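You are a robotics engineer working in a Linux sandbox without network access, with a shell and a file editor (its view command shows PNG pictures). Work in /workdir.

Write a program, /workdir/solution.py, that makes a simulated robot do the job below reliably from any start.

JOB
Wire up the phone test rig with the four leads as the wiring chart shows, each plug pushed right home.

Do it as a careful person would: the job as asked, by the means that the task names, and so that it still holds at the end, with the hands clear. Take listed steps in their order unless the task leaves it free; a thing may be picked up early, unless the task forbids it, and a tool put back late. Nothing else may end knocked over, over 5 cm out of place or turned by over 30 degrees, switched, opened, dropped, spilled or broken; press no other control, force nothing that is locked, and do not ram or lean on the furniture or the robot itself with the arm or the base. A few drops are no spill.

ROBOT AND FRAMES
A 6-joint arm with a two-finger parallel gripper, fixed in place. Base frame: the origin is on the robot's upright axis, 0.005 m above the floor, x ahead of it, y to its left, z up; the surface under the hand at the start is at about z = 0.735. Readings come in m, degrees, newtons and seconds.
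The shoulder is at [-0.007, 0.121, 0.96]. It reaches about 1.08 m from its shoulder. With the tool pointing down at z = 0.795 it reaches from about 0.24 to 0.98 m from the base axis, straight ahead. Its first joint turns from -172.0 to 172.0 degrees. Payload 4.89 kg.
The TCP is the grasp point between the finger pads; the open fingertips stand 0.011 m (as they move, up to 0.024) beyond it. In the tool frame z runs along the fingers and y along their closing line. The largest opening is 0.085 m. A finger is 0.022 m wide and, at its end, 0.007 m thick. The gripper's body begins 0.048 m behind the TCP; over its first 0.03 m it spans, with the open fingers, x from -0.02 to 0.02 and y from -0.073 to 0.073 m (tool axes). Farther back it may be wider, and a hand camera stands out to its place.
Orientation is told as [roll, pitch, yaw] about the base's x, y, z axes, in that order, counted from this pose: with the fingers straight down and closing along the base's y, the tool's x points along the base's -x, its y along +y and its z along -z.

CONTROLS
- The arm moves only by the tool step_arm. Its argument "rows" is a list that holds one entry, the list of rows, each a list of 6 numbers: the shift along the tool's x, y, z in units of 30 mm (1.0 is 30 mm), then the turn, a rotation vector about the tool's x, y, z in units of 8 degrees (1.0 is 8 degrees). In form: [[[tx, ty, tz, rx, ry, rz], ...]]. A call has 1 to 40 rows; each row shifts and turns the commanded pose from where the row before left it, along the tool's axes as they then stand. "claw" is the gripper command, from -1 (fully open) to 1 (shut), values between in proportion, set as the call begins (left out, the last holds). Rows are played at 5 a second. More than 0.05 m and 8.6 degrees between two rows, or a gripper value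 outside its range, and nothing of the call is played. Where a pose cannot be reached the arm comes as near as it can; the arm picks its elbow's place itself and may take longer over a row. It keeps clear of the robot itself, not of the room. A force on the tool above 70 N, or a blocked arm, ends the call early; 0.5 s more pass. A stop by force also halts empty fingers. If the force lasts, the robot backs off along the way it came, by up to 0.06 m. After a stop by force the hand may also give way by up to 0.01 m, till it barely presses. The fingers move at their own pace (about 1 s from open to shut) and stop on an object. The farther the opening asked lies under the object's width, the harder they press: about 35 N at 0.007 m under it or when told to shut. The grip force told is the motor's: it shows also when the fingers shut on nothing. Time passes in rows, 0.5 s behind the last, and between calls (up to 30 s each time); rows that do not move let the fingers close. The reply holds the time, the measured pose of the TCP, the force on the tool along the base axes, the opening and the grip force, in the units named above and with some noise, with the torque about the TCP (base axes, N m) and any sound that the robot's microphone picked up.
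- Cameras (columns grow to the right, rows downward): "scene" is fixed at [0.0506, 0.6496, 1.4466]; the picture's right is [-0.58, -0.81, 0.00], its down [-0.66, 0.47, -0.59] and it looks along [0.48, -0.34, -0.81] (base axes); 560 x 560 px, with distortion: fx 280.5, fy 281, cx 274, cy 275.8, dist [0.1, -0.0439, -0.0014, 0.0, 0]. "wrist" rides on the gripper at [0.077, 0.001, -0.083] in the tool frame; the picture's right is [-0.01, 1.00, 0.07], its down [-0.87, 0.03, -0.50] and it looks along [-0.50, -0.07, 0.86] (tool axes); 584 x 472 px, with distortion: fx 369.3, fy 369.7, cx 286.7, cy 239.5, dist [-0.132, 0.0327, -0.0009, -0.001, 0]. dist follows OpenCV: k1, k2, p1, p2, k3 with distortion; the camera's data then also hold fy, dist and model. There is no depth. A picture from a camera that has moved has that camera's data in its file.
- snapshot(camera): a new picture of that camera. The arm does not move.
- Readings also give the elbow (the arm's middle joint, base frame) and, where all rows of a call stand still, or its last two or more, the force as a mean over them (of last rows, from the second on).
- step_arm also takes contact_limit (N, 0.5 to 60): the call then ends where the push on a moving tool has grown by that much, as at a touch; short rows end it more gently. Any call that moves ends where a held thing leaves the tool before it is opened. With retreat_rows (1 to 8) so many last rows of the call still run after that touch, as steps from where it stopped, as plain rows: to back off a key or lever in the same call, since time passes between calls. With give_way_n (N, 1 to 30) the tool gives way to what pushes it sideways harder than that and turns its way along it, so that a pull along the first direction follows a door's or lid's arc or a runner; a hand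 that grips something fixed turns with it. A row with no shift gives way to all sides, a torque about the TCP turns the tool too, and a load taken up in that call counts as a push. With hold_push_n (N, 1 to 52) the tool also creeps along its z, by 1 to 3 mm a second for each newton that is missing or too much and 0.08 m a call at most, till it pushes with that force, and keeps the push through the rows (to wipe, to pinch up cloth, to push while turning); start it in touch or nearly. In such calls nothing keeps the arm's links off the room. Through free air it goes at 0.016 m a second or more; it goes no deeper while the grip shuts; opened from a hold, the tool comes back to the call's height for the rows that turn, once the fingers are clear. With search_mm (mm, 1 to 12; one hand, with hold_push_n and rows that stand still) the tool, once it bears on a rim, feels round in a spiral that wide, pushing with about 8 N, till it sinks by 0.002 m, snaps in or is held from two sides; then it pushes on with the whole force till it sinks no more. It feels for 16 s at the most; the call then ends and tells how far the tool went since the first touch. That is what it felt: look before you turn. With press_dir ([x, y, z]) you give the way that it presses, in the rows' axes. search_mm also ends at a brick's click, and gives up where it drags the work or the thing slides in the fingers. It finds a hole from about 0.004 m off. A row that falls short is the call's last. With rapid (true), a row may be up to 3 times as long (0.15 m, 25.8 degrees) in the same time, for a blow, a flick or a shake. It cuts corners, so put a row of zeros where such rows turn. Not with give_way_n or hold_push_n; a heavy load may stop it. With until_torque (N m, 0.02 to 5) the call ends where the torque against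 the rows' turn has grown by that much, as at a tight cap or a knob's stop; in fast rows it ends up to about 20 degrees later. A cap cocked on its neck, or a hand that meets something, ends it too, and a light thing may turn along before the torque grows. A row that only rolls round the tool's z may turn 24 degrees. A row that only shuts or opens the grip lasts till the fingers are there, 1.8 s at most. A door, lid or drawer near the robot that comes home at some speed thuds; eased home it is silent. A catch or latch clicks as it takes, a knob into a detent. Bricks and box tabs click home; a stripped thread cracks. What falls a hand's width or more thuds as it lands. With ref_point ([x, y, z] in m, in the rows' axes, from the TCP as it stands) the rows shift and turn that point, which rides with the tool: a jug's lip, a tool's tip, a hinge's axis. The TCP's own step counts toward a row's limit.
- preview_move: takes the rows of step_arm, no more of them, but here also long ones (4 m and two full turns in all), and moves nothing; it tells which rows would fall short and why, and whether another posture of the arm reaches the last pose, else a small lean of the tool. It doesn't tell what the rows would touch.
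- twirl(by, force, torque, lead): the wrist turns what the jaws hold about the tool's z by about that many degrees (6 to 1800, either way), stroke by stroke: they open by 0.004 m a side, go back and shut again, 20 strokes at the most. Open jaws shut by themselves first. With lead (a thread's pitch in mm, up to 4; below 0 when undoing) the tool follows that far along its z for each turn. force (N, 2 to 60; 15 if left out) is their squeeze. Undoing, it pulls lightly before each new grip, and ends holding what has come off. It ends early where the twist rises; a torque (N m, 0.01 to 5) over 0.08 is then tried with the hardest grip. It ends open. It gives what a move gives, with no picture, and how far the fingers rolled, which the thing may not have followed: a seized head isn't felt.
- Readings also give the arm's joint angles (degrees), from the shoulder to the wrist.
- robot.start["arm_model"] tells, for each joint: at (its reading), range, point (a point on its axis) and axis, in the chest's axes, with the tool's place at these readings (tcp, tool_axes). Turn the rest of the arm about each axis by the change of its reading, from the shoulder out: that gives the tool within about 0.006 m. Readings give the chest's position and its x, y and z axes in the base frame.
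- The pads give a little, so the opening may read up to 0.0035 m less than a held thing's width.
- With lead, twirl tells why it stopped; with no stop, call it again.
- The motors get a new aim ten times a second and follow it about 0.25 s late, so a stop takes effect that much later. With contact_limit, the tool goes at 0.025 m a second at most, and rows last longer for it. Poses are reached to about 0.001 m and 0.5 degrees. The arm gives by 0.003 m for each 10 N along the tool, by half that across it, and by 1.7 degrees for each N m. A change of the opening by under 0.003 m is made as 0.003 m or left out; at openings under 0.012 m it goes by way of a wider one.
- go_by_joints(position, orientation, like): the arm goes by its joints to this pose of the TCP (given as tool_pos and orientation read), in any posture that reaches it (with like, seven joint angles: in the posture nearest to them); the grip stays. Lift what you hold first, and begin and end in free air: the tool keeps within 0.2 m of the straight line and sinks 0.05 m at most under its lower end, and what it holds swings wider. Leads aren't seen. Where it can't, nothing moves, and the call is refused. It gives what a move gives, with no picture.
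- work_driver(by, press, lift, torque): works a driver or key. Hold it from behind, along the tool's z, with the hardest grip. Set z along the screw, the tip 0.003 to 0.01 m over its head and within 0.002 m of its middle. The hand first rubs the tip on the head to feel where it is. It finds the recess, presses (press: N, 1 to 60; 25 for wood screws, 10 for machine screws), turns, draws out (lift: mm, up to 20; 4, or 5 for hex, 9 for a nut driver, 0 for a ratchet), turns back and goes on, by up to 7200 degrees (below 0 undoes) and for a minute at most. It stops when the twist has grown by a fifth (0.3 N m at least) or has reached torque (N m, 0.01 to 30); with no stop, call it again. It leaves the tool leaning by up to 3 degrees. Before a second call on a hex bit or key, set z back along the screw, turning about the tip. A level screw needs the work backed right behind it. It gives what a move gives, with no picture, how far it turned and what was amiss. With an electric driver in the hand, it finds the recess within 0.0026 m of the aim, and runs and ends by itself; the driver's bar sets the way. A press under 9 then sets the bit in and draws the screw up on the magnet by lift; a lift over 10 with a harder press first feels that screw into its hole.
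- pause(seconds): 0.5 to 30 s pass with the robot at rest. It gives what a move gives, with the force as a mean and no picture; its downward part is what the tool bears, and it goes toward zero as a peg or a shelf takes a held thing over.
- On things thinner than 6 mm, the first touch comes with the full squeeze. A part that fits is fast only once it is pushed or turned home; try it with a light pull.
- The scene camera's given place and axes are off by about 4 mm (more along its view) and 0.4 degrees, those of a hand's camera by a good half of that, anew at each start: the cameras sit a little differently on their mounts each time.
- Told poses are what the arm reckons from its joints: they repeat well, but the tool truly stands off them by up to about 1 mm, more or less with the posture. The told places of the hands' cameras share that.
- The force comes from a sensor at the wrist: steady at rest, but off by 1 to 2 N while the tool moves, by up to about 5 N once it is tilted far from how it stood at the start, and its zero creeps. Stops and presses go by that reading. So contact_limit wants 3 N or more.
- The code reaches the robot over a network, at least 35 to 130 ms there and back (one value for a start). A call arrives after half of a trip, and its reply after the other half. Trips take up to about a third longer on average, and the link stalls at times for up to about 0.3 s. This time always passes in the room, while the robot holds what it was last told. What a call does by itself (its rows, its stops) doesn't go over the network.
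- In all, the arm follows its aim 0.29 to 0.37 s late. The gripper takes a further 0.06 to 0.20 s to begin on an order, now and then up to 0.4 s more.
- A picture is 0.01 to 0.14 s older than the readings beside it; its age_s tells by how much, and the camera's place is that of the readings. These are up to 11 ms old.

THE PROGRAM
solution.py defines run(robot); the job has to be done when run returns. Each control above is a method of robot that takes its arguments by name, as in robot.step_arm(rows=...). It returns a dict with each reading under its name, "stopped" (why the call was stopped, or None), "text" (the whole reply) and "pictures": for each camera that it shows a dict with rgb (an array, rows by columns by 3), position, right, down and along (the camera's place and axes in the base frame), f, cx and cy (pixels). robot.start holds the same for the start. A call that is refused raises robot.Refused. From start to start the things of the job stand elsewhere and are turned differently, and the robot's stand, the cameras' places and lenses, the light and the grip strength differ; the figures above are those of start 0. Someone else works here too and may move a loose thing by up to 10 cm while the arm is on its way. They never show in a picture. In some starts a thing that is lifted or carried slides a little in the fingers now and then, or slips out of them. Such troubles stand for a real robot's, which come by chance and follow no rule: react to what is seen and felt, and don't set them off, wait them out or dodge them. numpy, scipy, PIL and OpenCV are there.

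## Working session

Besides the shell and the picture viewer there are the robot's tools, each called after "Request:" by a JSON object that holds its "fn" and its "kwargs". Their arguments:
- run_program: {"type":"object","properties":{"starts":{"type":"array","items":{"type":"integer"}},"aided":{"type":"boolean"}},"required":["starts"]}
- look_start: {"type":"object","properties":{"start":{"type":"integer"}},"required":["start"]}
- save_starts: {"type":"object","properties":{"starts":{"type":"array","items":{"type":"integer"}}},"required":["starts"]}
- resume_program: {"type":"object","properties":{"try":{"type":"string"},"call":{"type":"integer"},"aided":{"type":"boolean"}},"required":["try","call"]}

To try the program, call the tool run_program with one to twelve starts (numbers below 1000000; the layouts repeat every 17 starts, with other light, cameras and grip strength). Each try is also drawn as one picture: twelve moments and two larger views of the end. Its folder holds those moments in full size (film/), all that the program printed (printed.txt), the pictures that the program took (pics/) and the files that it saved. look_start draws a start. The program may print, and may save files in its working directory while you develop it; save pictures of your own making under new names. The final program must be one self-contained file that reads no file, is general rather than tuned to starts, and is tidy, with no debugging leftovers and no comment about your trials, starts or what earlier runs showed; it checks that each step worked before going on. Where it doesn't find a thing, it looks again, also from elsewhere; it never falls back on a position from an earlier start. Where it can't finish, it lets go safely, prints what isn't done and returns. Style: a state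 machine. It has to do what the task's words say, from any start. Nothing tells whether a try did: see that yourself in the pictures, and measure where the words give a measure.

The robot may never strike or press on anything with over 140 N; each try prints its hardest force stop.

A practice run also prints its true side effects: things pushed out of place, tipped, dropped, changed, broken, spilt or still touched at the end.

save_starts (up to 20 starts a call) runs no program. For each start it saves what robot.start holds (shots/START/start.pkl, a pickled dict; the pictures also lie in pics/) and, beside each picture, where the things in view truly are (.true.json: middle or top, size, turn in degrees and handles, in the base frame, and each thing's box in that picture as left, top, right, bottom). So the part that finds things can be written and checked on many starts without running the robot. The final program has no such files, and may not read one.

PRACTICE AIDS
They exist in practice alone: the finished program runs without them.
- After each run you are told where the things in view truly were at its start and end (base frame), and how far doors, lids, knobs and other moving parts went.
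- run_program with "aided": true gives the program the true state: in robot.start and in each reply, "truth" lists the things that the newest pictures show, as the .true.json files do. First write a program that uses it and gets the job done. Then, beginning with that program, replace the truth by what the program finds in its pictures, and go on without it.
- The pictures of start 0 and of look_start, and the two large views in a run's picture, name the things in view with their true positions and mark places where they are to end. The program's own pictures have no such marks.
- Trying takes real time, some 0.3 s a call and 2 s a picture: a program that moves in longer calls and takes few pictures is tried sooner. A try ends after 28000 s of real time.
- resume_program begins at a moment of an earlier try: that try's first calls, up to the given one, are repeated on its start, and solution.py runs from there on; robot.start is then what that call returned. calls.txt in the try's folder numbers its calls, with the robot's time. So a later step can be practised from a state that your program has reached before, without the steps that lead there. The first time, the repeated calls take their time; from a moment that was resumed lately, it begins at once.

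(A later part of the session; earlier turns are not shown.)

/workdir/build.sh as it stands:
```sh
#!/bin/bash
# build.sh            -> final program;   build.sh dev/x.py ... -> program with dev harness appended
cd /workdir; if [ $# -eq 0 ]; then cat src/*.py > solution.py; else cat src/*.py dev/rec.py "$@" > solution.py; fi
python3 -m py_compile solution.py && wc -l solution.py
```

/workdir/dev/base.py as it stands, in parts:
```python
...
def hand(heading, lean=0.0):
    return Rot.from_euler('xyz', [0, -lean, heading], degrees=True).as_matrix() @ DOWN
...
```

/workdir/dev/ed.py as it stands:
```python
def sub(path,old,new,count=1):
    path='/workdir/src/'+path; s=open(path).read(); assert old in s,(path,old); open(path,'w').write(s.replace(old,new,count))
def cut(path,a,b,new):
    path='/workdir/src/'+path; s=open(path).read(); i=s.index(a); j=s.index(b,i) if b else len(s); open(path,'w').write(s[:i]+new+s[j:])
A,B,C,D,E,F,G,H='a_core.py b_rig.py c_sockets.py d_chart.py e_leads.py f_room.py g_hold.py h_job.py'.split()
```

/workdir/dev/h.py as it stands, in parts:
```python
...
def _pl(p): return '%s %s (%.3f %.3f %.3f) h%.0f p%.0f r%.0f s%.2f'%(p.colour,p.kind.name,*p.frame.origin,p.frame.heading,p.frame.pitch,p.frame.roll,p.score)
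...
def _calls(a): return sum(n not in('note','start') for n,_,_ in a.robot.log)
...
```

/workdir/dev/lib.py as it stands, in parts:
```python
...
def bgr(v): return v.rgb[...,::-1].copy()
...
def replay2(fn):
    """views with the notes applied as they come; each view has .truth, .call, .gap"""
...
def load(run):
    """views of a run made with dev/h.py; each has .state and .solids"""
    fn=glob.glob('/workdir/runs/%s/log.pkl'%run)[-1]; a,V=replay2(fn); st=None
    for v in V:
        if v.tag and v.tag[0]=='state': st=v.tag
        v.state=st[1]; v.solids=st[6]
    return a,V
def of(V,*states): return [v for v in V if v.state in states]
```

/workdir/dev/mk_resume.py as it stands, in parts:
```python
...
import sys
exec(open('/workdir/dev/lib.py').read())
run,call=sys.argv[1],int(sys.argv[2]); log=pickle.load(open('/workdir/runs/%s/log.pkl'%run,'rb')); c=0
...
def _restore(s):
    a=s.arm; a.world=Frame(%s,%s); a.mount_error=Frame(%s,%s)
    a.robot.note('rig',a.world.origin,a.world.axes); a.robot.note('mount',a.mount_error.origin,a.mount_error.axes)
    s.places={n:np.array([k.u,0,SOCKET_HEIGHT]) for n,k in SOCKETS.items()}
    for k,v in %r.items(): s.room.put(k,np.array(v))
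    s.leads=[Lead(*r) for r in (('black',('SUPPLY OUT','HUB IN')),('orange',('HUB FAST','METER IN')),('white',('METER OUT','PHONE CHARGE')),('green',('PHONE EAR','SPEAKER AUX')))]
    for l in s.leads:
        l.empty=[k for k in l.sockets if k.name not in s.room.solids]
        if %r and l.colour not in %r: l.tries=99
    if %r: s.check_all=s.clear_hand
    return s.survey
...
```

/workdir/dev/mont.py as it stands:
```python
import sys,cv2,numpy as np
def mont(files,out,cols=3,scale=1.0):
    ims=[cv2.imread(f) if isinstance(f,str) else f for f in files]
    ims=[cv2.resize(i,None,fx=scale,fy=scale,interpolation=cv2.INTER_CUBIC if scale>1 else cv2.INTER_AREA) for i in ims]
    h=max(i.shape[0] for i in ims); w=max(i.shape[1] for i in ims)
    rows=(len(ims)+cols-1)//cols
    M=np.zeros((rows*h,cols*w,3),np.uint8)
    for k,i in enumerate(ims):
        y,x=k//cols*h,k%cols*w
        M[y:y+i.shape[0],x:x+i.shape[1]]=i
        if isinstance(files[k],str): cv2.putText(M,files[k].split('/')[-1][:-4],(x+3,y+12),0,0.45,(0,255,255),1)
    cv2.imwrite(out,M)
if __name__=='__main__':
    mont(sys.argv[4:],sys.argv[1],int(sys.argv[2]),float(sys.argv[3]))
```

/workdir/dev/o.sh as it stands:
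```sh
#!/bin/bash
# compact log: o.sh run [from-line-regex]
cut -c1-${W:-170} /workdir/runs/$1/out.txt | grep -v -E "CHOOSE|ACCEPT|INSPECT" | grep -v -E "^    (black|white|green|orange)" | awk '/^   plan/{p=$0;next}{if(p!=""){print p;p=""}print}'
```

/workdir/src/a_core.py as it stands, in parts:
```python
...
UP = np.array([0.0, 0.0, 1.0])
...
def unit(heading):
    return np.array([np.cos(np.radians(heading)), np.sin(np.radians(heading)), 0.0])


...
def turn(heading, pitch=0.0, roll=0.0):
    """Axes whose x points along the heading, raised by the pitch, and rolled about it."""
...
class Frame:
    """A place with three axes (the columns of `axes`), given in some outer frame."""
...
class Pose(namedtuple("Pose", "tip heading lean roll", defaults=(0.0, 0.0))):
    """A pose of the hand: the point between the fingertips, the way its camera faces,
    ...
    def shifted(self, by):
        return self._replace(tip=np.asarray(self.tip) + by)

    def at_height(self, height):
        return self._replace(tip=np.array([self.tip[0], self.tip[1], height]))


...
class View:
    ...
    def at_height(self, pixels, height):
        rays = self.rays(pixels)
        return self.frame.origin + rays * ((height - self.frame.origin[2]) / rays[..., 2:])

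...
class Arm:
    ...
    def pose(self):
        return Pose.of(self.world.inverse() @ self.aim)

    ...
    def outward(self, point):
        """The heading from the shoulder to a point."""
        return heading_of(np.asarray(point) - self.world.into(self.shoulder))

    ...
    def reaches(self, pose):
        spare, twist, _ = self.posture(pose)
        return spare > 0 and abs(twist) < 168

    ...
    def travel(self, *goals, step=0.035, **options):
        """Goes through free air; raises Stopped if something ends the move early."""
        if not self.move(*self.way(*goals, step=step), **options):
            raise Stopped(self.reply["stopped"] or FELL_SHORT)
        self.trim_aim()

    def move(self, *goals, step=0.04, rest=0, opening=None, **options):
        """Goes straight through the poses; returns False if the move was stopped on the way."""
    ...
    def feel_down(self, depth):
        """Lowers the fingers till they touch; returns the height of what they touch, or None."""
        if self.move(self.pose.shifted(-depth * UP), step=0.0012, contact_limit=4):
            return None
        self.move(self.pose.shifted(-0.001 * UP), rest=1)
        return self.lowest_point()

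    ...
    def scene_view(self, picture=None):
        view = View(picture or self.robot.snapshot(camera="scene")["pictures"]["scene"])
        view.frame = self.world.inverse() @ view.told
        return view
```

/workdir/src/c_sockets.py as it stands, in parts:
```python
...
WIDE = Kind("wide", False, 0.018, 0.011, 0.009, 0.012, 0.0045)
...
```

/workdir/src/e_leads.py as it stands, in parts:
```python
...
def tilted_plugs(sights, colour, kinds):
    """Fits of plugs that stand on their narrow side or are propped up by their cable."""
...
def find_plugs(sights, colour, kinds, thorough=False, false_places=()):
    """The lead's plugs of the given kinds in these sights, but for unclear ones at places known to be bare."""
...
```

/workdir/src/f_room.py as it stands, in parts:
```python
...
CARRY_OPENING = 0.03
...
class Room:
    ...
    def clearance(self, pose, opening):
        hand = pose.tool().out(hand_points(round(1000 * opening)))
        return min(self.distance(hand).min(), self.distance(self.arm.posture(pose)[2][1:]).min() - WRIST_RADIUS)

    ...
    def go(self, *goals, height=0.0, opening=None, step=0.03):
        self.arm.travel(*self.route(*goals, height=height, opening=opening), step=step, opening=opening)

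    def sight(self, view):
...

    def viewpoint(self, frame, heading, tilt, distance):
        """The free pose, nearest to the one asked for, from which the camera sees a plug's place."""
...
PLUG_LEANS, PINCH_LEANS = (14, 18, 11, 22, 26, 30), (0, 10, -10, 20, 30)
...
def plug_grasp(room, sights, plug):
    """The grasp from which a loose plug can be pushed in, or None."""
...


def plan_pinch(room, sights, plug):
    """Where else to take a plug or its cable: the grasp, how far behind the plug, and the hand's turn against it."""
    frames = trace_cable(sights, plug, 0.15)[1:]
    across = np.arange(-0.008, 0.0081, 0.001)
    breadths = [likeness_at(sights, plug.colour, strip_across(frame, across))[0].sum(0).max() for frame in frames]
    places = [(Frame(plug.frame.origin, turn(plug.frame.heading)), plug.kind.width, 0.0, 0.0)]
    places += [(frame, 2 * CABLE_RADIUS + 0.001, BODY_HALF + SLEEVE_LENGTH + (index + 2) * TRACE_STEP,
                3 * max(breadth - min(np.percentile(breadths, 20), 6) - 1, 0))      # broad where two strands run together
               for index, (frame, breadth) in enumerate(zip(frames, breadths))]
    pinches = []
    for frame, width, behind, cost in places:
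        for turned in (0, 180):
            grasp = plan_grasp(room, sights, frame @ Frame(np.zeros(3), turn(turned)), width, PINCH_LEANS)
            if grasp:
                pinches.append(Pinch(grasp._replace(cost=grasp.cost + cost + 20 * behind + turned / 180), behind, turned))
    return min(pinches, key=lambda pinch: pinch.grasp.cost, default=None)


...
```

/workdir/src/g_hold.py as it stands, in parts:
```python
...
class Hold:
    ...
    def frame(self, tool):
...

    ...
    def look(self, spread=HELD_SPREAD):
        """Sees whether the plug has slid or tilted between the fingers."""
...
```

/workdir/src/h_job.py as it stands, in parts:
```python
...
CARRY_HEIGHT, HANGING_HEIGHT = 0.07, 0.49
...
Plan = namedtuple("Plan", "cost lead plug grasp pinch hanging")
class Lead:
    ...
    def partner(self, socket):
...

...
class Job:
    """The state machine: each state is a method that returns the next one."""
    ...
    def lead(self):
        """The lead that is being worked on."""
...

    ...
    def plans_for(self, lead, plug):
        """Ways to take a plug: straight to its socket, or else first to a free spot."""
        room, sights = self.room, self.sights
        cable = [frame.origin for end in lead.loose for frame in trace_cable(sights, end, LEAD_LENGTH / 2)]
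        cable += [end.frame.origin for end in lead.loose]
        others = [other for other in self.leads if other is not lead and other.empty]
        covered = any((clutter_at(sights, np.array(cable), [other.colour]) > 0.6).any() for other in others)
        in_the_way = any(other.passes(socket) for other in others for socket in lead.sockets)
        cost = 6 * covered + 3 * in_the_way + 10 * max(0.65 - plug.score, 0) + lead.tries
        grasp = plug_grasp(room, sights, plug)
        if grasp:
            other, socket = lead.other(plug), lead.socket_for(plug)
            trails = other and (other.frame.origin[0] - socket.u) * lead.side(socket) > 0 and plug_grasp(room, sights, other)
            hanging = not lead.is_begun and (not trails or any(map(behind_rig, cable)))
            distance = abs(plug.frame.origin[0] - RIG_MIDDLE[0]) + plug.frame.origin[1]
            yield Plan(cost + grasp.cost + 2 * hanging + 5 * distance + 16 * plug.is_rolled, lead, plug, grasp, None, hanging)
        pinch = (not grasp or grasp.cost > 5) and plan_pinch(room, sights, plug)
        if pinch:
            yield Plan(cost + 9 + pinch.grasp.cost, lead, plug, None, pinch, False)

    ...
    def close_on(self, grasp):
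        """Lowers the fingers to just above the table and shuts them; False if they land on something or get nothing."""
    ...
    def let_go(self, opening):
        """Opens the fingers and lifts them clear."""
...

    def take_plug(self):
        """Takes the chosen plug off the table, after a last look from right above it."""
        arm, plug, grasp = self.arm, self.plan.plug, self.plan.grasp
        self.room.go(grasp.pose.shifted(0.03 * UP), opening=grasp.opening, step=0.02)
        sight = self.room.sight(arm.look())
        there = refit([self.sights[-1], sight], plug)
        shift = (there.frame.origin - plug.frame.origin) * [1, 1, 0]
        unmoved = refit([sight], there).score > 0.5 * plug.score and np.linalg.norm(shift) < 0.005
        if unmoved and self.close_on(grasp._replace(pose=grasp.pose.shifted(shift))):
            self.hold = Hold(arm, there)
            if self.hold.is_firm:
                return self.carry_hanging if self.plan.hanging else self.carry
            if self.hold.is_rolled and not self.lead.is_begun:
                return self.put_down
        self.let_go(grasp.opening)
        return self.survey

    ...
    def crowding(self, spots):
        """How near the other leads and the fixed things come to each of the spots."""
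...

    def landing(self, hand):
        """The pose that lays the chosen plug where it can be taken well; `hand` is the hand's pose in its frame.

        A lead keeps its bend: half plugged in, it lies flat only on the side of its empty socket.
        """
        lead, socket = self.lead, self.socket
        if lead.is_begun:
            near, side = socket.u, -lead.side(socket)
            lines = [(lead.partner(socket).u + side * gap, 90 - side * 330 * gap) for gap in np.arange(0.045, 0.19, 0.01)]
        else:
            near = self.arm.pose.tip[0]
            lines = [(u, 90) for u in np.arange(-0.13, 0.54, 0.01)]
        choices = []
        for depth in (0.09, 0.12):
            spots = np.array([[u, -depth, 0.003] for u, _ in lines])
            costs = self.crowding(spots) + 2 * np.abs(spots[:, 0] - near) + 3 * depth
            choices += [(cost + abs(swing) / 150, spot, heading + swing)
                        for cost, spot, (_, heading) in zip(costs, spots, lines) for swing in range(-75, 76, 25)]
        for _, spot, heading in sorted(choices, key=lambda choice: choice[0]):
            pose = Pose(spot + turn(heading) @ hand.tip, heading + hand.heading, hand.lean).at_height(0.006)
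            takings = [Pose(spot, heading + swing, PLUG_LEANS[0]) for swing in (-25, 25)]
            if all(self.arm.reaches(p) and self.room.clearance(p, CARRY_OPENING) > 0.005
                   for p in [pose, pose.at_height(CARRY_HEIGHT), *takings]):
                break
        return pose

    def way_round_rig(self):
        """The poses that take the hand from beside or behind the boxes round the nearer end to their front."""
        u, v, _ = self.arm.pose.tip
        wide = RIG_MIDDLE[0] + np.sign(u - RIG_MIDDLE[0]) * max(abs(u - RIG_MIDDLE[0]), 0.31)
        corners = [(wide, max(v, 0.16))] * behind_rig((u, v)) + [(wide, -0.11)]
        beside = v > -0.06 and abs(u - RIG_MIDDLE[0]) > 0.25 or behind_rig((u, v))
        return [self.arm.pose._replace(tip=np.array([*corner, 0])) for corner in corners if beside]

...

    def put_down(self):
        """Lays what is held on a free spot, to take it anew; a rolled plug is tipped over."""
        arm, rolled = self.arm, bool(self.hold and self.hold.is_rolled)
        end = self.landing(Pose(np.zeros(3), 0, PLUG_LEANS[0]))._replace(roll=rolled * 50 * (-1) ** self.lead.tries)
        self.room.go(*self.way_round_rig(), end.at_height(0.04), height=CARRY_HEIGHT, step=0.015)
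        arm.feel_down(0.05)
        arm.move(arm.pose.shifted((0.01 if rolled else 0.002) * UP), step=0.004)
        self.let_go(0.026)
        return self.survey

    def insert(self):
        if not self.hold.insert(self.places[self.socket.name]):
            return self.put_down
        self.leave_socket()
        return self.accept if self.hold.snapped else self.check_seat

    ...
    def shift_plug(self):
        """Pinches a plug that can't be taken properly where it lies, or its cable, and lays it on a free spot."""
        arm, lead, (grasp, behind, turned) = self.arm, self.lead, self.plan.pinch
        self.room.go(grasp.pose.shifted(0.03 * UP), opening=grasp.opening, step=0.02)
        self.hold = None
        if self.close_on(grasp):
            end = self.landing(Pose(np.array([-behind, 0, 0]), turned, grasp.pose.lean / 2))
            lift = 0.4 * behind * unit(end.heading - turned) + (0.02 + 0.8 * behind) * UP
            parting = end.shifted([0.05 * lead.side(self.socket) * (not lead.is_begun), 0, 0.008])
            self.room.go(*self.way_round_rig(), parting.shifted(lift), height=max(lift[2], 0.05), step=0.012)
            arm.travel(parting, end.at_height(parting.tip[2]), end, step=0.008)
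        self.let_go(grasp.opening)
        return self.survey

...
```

```bash
cd /workdir; W=150 dev/o.sh 019_start13 | grep -v -E "SURVEY|INSERT|CARRY|seat|caught" | head -50; python3 - <<'E'
exec(open('/workdir/dev/lib.py').read())
ims=[]
a,V=load('019_start13')
last=None
for v in V:
    if v.state!=last and v.state in('inspect','survey','carry'):
        im=bgr(v); cv2.putText(im,str(v.call),(3,24),0,0.9,(0,255,255),2); ims.append(im)
    last=v.state
mont(ims[2:14],'v/a.png',3,0.7)
E
```

```text
   plan 16.6 white wide (0.441 -0.102 0.008) h12 p-1 r91 s0.79 lean 13 open 30 gcost 0.0   err[ -0.1   0.5  -0.4 143.8  -1. ]
14 t391 UNPLUG
   gap 0.0141 grip 26.9 carry_hanging [-3.1  0.  -4.2]
   held [-2.7  0.  -4. ] lean 16.6 ag 0.67 err[0.5 0.1 0.1 0.3 1.6]
   push slim True off [ 0.4 -0.1] d 6.2 | -2.9:0 -0.5:2 0.7:4 1.4:6 2.0:8 2.4:10 4.8:11 6.0:9* 6.2:14 6.1:18 6.2:1
   plan 16.5 white wide (0.261 -0.144 0.008) h-164 p-1 r91 s0.76 lean 13 open 30 gcost 0.0   err[ -0.3  -0.8  -0.9 -21.8  -1.2]
62 t499 UNPLUG
   gap 0.0141 grip 26.7 carry_hanging [-3.1 -0.  -3.8]
   held [-2.7  0.  -3.6] lean 16.8 ag 0.66 err[ 0.1 -0.5 -0.6 -0.6  1.7]
   push slim True off [ 0.3 -0.1] d 6.4 | -3.2:1 -0.0:3 0.8:5 1.2:7 2.4:9 2.9:11 5.3:10* 6.4:10 6.4:14 6.4:18 6.4:1
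   plan 18.3 white wide (0.417 -0.149 0.009) h-44 p-2 r92 s0.82 lean 12 open 30 gcost 0.0   err[ -0.7   0.7  -0.2 149.7  -2. ]
110 t610 UNPLUG
   gap 0.0141 grip 26.4 carry_hanging [-3.3 -0.  -4. ]
   held [-3.1  0.  -3.9] lean 15.9 ag 0.65 err[-0.2  0.2 -1.   0.4  2.8]
   push slim True off [0.4 0.1] d 6.2 | -2.9:1 -0.3:2 0.4:4 1.8:8 2.2:10 3.1:11 4.8:10 6.2:10* 6.2:14 6.1:18 6.2:1
   plan 18.7 white wide (0.282 -0.126 0.008) h-166 p-1 r91 s0.77 lean 13 open 30 gcost 0.0   err[  0.2  -0.5  -0.4 -66.   -1. ]
158 t720 UNPLUG
   gap 0.0141 grip 26.9 carry_hanging [-2.7 -0.  -4.4]
   held [-2.5  0.  -4.2] lean 17.8 ag 0.69 err[ 0.7 -0.4 -0.7  0.5  1.4]
   push slim True off [ 0.  -0.3] d 6.6 | -3.0:0 -0.3:2 0.9:4 1.1:5 1.8:8 2.8:10 3.2:11 5.7:10* 6.6:11 6.6:18 6.6:1
   plan 19.7 white wide (0.270 -0.113 0.008) h-179 p-1 r91 s0.76 lean 13 open 29 gcost 0.0   err[ -0.   -0.6  -0.9 -84.9  -0.8]
206 t830 UNPLUG
   gap 0.0141 grip 26.8 carry_hanging [-3.5 -0.  -4.4]
   held [-2.8  0.  -4. ] lean 15.8 ag 0.66 err[-0.  -0.4 -0.2  0.3  2.2]
   push slim True off [0.  0.2] d 5.8 | -2.7:1 -0.5:2 0.6:5 0.9:7 1.6:9 2.5:11 4.1:10 5.6:9* 5.8:12 5.9:18 5.8:1
   plan 20.8 white wide (0.292 -0.120 0.008) h-158 p1 r90 s0.75 lean 15 open 30 gcost 0.0   err[ -0.1  -0.7  -0.8 -99.6   0.7]
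254 t938 UNPLUG
   gap 0.0141 grip 26.7 carry_hanging [-3.4 -0.  -3.8]
   held [-3.2  0.  -3.7] lean 15.2 ag 0.63 err[ 0.2  0.1 -0.3  0.3  2.9]
   push slim True off [0.5 0.1] d 6.1 | -3.7:1 -0.7:2 0.6:4 1.0:6 1.8:9 2.2:10 3.3:13 5.1:10* 6.1:13 6.2:18 6.1:1
   plan 21.7 white wide (0.279 -0.121 0.008) h-168 p-1 r91 s0.78 lean 13 open 30 gcost 0.0   err[ -0.4  -0.3  -0.5 -88.5  -0.9]
302 t1047 UNPLUG
   gap 0.0141 grip 26.8 carry_hanging [-2.6 -0.  -4.5]
   held [-2.3  0.  -4.3] lean 16.1 ag 0.63 err[ 0.4 -0.3 -0.5  0.4  3.5]
   push slim True off [-0.3 -0.1] d 6.1 | -3.0:1 -0.1:2 0.9:5 1.3:7 2.0:8 3.0:11 4.8:9* 6.0:10 6.1:15 6.0:19 6.1:1
   plan 22.7 white wide (0.273 -0.120 0.008) h-173 p-1 r91 s0.77 lean 13 open 30 gcost 0.0   err[  0.3   0.   -0.5 -74.9  -0.8]
350 t1156 UNPLUG
   gap 0.0141 grip 26.7 carry_hanging [-2.9 -0.  -4. ]
   held [-2.4  0.  -3.7] lean 15.5 ag 0.60 err[-0.7  0.1 -0.4  0.7  4.2]
   push slim True off [0.1 0.3] d 6.0 | -3.4:1 -0.5:2 0.5:4 1.2:7 1.9:8 3.0:11 4.9:10* 6.0:10 6.0:16 6.0:21 6.0:1
   plan 23.7 white wide (0.279 -0.120 0.009) h-169 p-1 r91 s0.77 lean 13 open 29 gcost 0.0   err[ -0.4   0.1  -0.2 -94.1  -0.8]
398 t1266 UNPLUG
   gap 0.0141 grip 25.9 carry_hanging [-3.1 -0.  -4.2]
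   held [-2.4  0.  -3.8] lean 15.0 ag 0.65 err[ 0.2 -0.2 -0.8  0.3  6.1]
   push slim True off [ 0.2 -0.3] d 5.8 | -2.7:0 -0.7:2 0.3:4 0.9:6 2.1:9 2.6:10 4.4:10 5.7:10* 5.7:15 5.7:19 5.8:-2
   plan 24.7 white wide (0.269 -0.122 0.008) h-175 p-0 r91 s0.78 lean 14 open 30 gcost 0.0   err[ -0.3  -0.4  -0.5 -70.2  -0.2]
446 t1376 UNPLUG
   gap 0.0141 grip 27.1 carry_hanging [-3.3 -0.  -4.3]
   held [-2.8  0.  -3.9] lean 15.6 ag 0.65 err[-0.2  0.4 -0.9  0.7  4.3]
   push slim True off [-0.2  0.3] d 5.9 | -2.7:0 -0.3:2 0.5:4 1.2:7 1.9:9 3.0:11 3.5:14 5.2:13* 5.9:16 5.9:18 5.9:1
```

View /workdir/v/a.png

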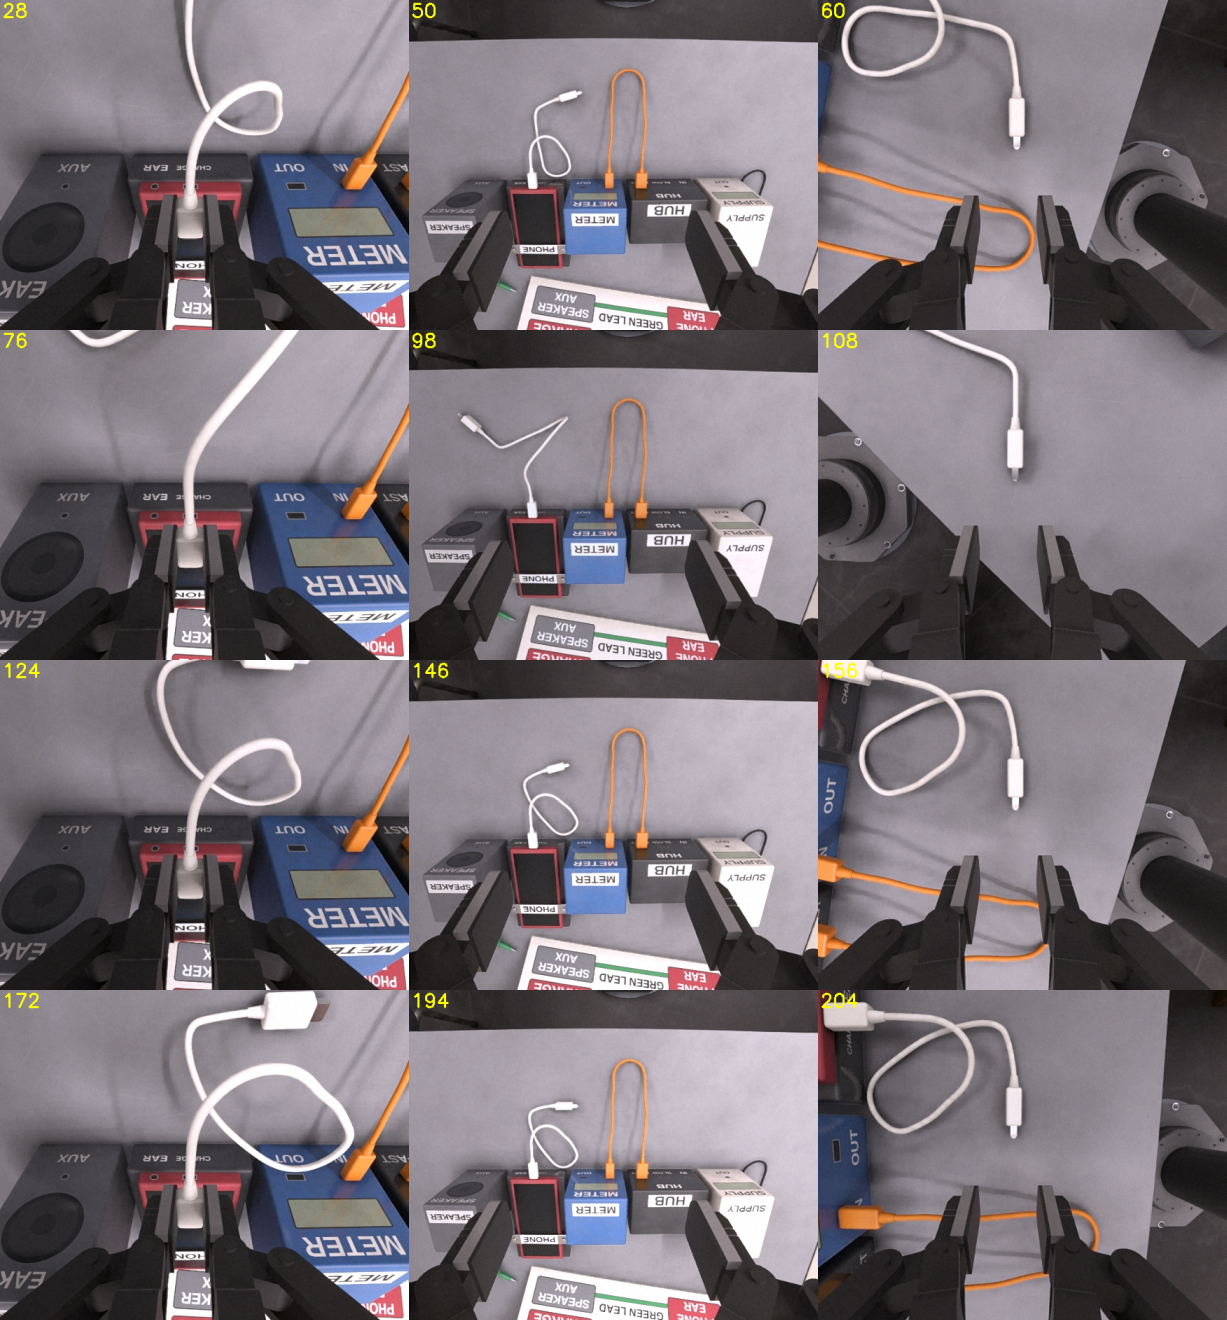

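```bash
cd /workdir
cat > dev/x6.py <<'E'

_TW=[None,60,150,235,235]
def _rolled(s):
    a=s.arm; lead=s.leads[2]; s.socket=lead.empty[0]; anchor=lead.partner(s.socket).u
    guess=Frame([.417,-.149,.009],turn(-44))
    for k in range(len(_TW)+1):
        sights=[]
        for swing,tilt,d in ((0,0,.2),(40,25,.18),(-40,25,.18)):
            s.room.go(s.room.viewpoint(guess,guess.heading+swing,tilt,d),opening=.05); sights.append(s.room.sight(a.look()))
        P=sorted(tilted_plugs(sights,'white',[WIDE])+find_plugs(sights,'white',[WIDE]),key=lambda p:-p.score)
        P=[p for p in P if np.linalg.norm(p.frame.origin-guess.origin)<.08]
        print(_calls(a),[_pl(p) for p in P[:2]]); p=P[0]
        if k==len(_TW) or not p.is_rolled: break
        g=plug_grasp(s.room,sights,p); s.room.go(g.pose.shifted(.03*UP),opening=g.opening,step=.02); s.close_on(g); print('gap',a.gap,'twist',_TW[k])
        a.travel(a.pose.at_height(.04),step=.01)
        if _TW[k] is not None:
            top=Pose(np.array([anchor+.04,-.1,.27]),min(_TW[k],60),14)
            a.travel(top); a.scene_view(); a.travel(top._replace(heading=min(_TW[k],a.outward(top.tip)+150)),rest=5); a.scene_view()
        end=Pose(np.array([anchor+.24,-.16,.04]),10,14,50)
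        a.travel(end._replace(roll=25).at_height(.08),end,step=.02); a.feel_down(.05); a.move(a.pose.shifted(.006*UP),step=.004); s.let_go(.026)
        guess=Frame([anchor+.24,-.16,.007],turn(10))
    return None
Job.survey=_rolled
E
python3 dev/mk_resume.py 019_start13 108 white; sed -n '180,186p;289,293p' runs/019_start13/calls.txt | cut -c1-100; ./build.sh dev/h.py dev/xr.py dev/x6.py
```

```text
180 356.4 s step_arm
181 356.6 s snapshot
182 359.0 s step_arm
183 359.2 s snapshot
184 363.0 s step_arm
185 363.1 s snapshot
186 366.4 s step_arm
289 598.4 s snapshot
290 607.8 s step_arm
291 608.0 s snapshot
292 610.5 s step_arm
293 610.6 s snapshot
1950 solution.py
```

Request:
{"fn": "resume_program", "kwargs": {"try": "019_start13", "call": 291, "aided": true}}

```text
start 13: the program ran to its end; ended at 658 s after 26 calls; force stops 0; side effects: none; picture: runs/020_start13/film.png
truly, at the start (base frame, m): black lead middle [0.409, 0.64, 0.736]; black barrel plug middle [0.457, 0.719, 0.739], turned -21.0 degrees; black barrel plug middle [0.496, 0.705, 0.739], turned -21.0 degrees; orange lead middle [0.27, 0.502, 0.735]; orange wide plug middle [0.291, 0.619, 0.738], turned -16.0 degrees; orange slim plug middle [0.36, 0.552, 0.737], turned -33.0 degrees; white lead middle [0.865, 0.137, 0.735]; white wide plug middle [0.84, 0.232, 0.738], turned -39.0 degrees; white slim plug middle [0.962, 0.219, 0.737], turned -42.0 degrees; green lead middle [0.849, 0.322, 0.736]; green jack plug middle [0.878, 0.427, 0.738], turned 11.0 degrees; green jack plug middle [0.87, 0.399, 0.741], turned -48.0 degrees
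truly, at the end (base frame, m): black lead middle [0.409, 0.64, 0.736]; black barrel plug middle [0.457, 0.719, 0.739], turned -21.0 degrees; black barrel plug middle [0.496, 0.705, 0.739], turned -21.0 degrees; orange lead middle [0.446, 0.352, 0.754]; orange wide plug middle [0.502, 0.439, 0.773], turned -46.0 degrees; orange slim plug middle [0.537, 0.401, 0.772], turned -46.0 degrees; white lead middle [0.597, 0.189, 0.75]; white wide plug middle [0.706, 0.075, 0.74], turned 39.0 degrees; white slim plug middle [0.625, 0.311, 0.773], turned -45.0 degrees; green lead middle [0.849, 0.322, 0.736]; green jack plug middle [0.878, 0.427, 0.738], turned 11.0 degrees; green jack plug middle [0.87, 0.399, 0.741], turned -47.0 degrees
left ['SUPPLY OUT', 'HUB IN', 'METER OUT', 'PHONE EAR', 'SPEAKER AUX'] tries [99, 99, 0, 99] cpu 6
```

```bash
cd /workdir; head -20 runs/020_start13/out.txt; python3 - <<'E'
exec(open('/workdir/dev/lib.py').read())
a,V=replay2('runs/020_start13/log.pkl')
mont([bgr(v) for v in V],'v/a.png',3,0.8)
E
```

```text
6 ['white wide (0.417 -0.149 0.008) h-44 p-1 r90 s0.76', 'white wide (0.417 -0.149 0.008) h-44 p-1 r90 s0.76']
   felt -0.5 [-0.8 -0.4  3.4]
gap 0.0108 twist None
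   felt -1.9 [ 0.7 -1.1  2.5]
26 ['white wide (0.548 -0.121 0.007) h-6 p-1 r-1 s0.74', 'white wide (0.548 -0.121 0.007) h-6 p-1 r-1 s0.74']
Not done: the black lead isn't home in SUPPLY OUT.
Not done: the black lead isn't home in HUB IN.
Not done: the white lead isn't home in METER OUT.
Not done: the green lead isn't home in PHONE EAR.
Not done: the green lead isn't home in SPEAKER AUX.
```

View /workdir/v/a.png

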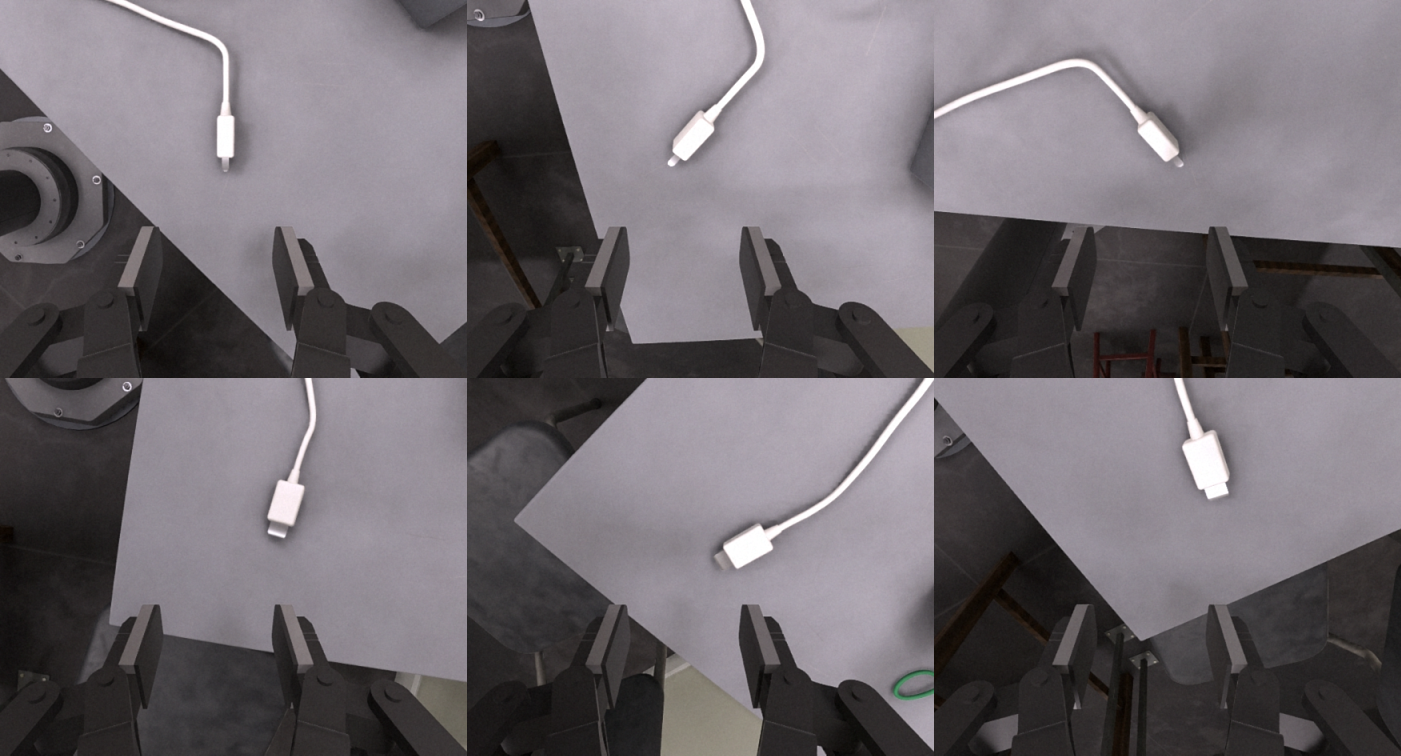

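```bash
cd /workdir
python3 - <<'E'
exec(open('dev/ed.py').read())
cut(H,"    def landing(","    def way_round_rig(",'''    def landings(self, stretched):
        """Places in front of the rig where the held plug might be laid: u, v, heading and a cost for each.

        A half plugged lead lies best in a U towards its empty socket; drawn out, it loses its kinks and twist.
        """
        lead, here = self.lead, self.arm.pose.tip[0]
        anchor, side = lead.partner(self.socket).u, -lead.side(self.socket)
        if not lead.is_begun:
            return [(u, v, 90, 2 * abs(u - here) - 3 * v) for u in np.arange(-0.13, 0.54, 0.01) for v in (-0.09, -0.12)]
        if stretched:
            headings = np.sign(here - anchor) * np.arange(55, 76, 5) - 90
            ends = [(anchor + length * unit(heading)[0], length * unit(heading)[1] - 0.036, heading, -5 * length)
                    for heading in headings for length in np.arange(0.24, 0.301, 0.01)]
            return [end for end in ends if end[1] > -0.185]
        return [(anchor + gap, v, 90 - 330 * gap, 2 * abs(anchor + gap - self.socket.u) - 3 * v)
                for gap in side * np.arange(0.045, 0.19, 0.01) for v in (-0.09, -0.12)]

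    def landing(self, hand, stretched=False):
        """The pose that lays the held plug where it can be taken well; `hand` is the hand's pose in its frame."""
        places = np.array(self.landings(stretched))
        spots = np.c_[places[:, :2], np.full(len(places), 0.003)]
        choices = [(cost + abs(swing) / 150, spot, heading + swing) for swing in range(-75, 76, 25)
                   for cost, spot, heading in zip(places[:, 3] + self.crowding(spots), spots, places[:, 2])]
        for _, spot, heading in sorted(choices, key=lambda choice: choice[0]):
            pose = hand._replace(tip=spot + turn(heading) @ hand.tip, heading=heading + hand.heading).at_height(0.006)
            takings = [Pose(spot, heading + swing, PLUG_LEANS[0]) for swing in (-25, 25)]
            if all(self.arm.reaches(p) and self.room.clearance(p, CARRY_OPENING) > 0.005
                   for p in [pose, pose.at_height(CARRY_HEIGHT), *takings]):
                return pose
        return Pose(min(choices, key=lambda choice: choice[0])[1], 90).at_height(0.006)

''')
cut(H,"    def put_down(","    def insert(",'''    def put_down(self):
        """Lays what is held on a free spot, to take it anew; a plug that is on edge is tipped over."""
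        arm, rolled = self.arm, bool(self.hold and self.hold.is_rolled)
        roll = 50 * (-1) ** self.lead.tries * (rolled and arm.gap < self.socket.kind.width)
        end = self.landing(Pose(np.zeros(3), 0, PLUG_LEANS[0], roll), stretched=rolled).at_height(0.04)
        slack = 0.07 * (rolled and self.lead.is_begun)
        self.room.go(*self.way_round_rig(), end.shifted(-slack * unit(end.heading)), height=0.055, step=0.015)
        if not arm.move(end, step=0.003, contact_limit=4):
            arm.move(arm.pose.shifted(-0.02 * unit(end.heading)), step=0.005)
        arm.feel_down(0.05)
        arm.move(arm.pose.shifted((0.006 if rolled else 0.002) * UP), step=0.004)
        self.let_go(0.026)
        return self.survey

''')
sub(H,"if self.hold.is_rolled and not self.lead.is_begun:","if self.hold.is_rolled:")
sub(H,"""            yield Plan(cost + grasp.cost + 2 * hanging + 5 * distance + 16 * plug.is_rolled, lead,""","""            tipping = plug.is_rolled * (5 if lead.is_begun else 16)
            yield Plan(cost + grasp.cost + 2 * hanging + 5 * distance + tipping, lead,""")
sub(H,"""            lift = 0.4 * behind * unit(end.heading - turned) + (0.02 + 0.8 * behind) * UP
""","""            lift = 0.3 * behind * unit(end.heading - turned) + max(0.02, 0.5 * behind) * UP
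""")
sub(H,"height=max(lift[2], 0.05), step=0.012)","height=0.03, step=0.012)")
sub(F,"cost + 20 * behind + turned","cost + 30 * behind + turned")
s=open('dev/mk_resume.py').read()
s=s.replace("        if %r and l.colour not in %r: l.tries=99\n","        if %r: l.tries=99 if l.colour not in %r else 10\n")
open('dev/mk_resume.py','w').write(s)
E
python3 dev/mk_resume.py 016_start13 183 white && ./build.sh dev/h.py dev/xr.py
```

```text
1937 solution.py
```

Request:
{"fn": "resume_program", "kwargs": {"try": "016_start13", "call": 183, "aided": true}}

```text
start 13: the program ran to its end; ended at 502 s after 69 calls; force stops 0; side effects: none; picture: runs/021_start13/film.png
truly, at the start (base frame, m): black lead middle [0.409, 0.64, 0.736]; black barrel plug middle [0.457, 0.719, 0.739], turned -21.0 degrees; black barrel plug middle [0.496, 0.705, 0.739], turned -21.0 degrees; orange lead middle [0.27, 0.502, 0.735]; orange wide plug middle [0.291, 0.619, 0.738], turned -16.0 degrees; orange slim plug middle [0.36, 0.552, 0.737], turned -33.0 degrees; white lead middle [0.865, 0.137, 0.735]; white wide plug middle [0.84, 0.232, 0.738], turned -39.0 degrees; white slim plug middle [0.962, 0.219, 0.737], turned -42.0 degrees; green lead middle [0.849, 0.322, 0.736]; green jack plug middle [0.878, 0.427, 0.738], turned 11.0 degrees; green jack plug middle [0.87, 0.399, 0.741], turned -48.0 degrees
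truly, at the end (base frame, m): black lead middle [0.409, 0.64, 0.736]; black barrel plug middle [0.457, 0.719, 0.739], turned -21.0 degrees; black barrel plug middle [0.496, 0.705, 0.739], turned -21.0 degrees; orange lead middle [0.446, 0.352, 0.754]; orange wide plug middle [0.502, 0.439, 0.773], turned -46.0 degrees; orange slim plug middle [0.537, 0.401, 0.772], turned -46.0 degrees; white lead middle [0.59, 0.312, 0.761]; white wide plug middle [0.569, 0.37, 0.773], turned -46.0 degrees; white slim plug middle [0.624, 0.312, 0.773], turned -46.0 degrees; green lead middle [0.849, 0.322, 0.736]; green jack plug middle [0.878, 0.427, 0.738], turned 11.0 degrees; green jack plug middle [0.87, 0.399, 0.741], turned -47.0 degrees
left ['SUPPLY OUT', 'HUB IN', 'PHONE EAR', 'SPEAKER AUX'] tries [99, 99, 12, 99] cpu 7
```

Request:
{"fn": "resume_program", "kwargs": {"try": "019_start13", "call": 243, "aided": true}}

```text
start 13: the program ran to its end; ended at 669 s after 83 calls; force stops 0; side effects: none; picture: runs/022_start13/film.png
truly, at the start (base frame, m): black lead middle [0.409, 0.64, 0.736]; black barrel plug middle [0.457, 0.719, 0.739], turned -21.0 degrees; black barrel plug middle [0.496, 0.705, 0.739], turned -21.0 degrees; orange lead middle [0.27, 0.502, 0.735]; orange wide plug middle [0.291, 0.619, 0.738], turned -16.0 degrees; orange slim plug middle [0.36, 0.552, 0.737], turned -33.0 degrees; white lead middle [0.865, 0.137, 0.735]; white wide plug middle [0.84, 0.232, 0.738], turned -39.0 degrees; white slim plug middle [0.962, 0.219, 0.737], turned -42.0 degrees; green lead middle [0.849, 0.322, 0.736]; green jack plug middle [0.878, 0.427, 0.738], turned 11.0 degrees; green jack plug middle [0.87, 0.399, 0.741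], turned -48.0 degrees
truly, at the end (base frame, m): black lead middle [0.409, 0.64, 0.736]; black barrel plug middle [0.457, 0.719, 0.739], turned -21.0 degrees; black barrel plug middle [0.496, 0.705, 0.739], turned -21.0 degrees; orange lead middle [0.446, 0.353, 0.754]; orange wide plug middle [0.502, 0.439, 0.773], turned -46.0 degrees; orange slim plug middle [0.537, 0.401, 0.772], turned -46.0 degrees; white lead middle [0.542, 0.268, 0.76]; white wide plug middle [0.569, 0.37, 0.773], turned 134.0 degrees; white slim plug middle [0.625, 0.311, 0.772], turned -45.0 degrees; green lead middle [0.849, 0.322, 0.736]; green jack plug middle [0.878, 0.427, 0.738], turned 11.0 degrees; green jack plug middle [0.87, 0.399, 0.741], turned -47.0 degrees
left ['SUPPLY OUT', 'HUB IN', 'PHONE EAR', 'SPEAKER AUX'] tries [99, 99, 13, 99] cpu 11
```

```bash
cd /workdir; python3 dev/s.py 021_start13 022_start13 | cut -c1-200
```

```text
== 021_start13

14 wh-w(441,-102,8)h12 r91 l13  PUT_DOWN
33 wh-w(503,-140,6)h-39  held(-5,-6,34) T12.6 Not done: the black lead isn't home in SUPPLY OUT. Not done: the black lead isn't home in HUB IN. Not done: the green lead isn't home in PHONE EAR. Not do
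seats 
== 022_start13
 [14:INSPECT>SURVEY]
28 wh-w(261,-144,9)h-164 r91 l13  PUT_DOWN felt32.9
48 wh-w(112,-116,6)h-161  held(-5,-6,36) T14.8 Not done: the black lead isn't home in SUPPLY OUT. Not done: the black lead isn't home in HUB IN. Not done: the green lead isn't home in PHONE EAR. Not d
seats 
```

```bash
cd /workdir && grep -E "held|push|felt|gap" runs/021_start13/out.txt runs/022_start13/out.txt | cut -c20-230; python3 - <<'E'
exec(open('/workdir/dev/lib.py').read())
ims=[]
for r in ('021_start13','022_start13'):
    a,V=load(r)
    ims+=[bgr(v) for v in of(V,'carry')]
ims+=[bgr(v) for v in of(V,'inspect')[:2]]
mont(ims,'v/a.png',2,1)
E
```

```text
t.txt:   felt -0.4 [-0.1 -0.4  3.1]
t.txt:   gap 0.0112 grip 27.0 put_down [-2.4  0.  -6. ]
t.txt:   felt -2.2 [-1.7  1.5  4.6]
t.txt:   felt -0.3 [-0.4 -0.3  2.8]
t.txt:   gap 0.0181 grip 27.0 carry [-3.1 -0.  -3.3]
t.txt:   held [-4.7 -0.  -6.1] lean 33.5 ag 0.77 err[ 3.   0.1 -1.6  1.2  1.4]
t.txt:   push wide True off [ 0.1 -1. ] d 12.6 | -3.2:1 -0.2:1 1.2:1 2.4:1 4.0:2 4.7:3 5.8:5 6.1:7 7.3:9 8.3:12 8.6:13 11.0:12 12.4:10* 12.5:15 12.6:20 12.6:1
t.txt:   felt -0.3 [-0.4  0.3  3.2]
t.txt:   gap 0.0108 grip 26.7 put_down [-3.1 -0.  -5.6]
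t.txt:   felt 32.9 [-0.1 -0.6  3.8]
t.txt:   felt -0.4 [-0.6 -0.6  3.3]
t.txt:   gap 0.0181 grip 27.2 carry [-2.7  0.  -3. ]
t.txt:   held [-4.7  0.  -6.5] lean 35.9 ag 0.87 err[  5.1   0.4  -2.5 179.3   2.3]
t.txt:   push wide True off [ 0.3 -0.5] d 14.8 | -3.0:1 -0.1:1 1.3:1 2.8:1 4.2:1 5.6:1 6.7:3 7.9:5 8.7:7 9.6:9 10.5:12 12.7:10 13.9:10* 14.8:12 14.8:1
```

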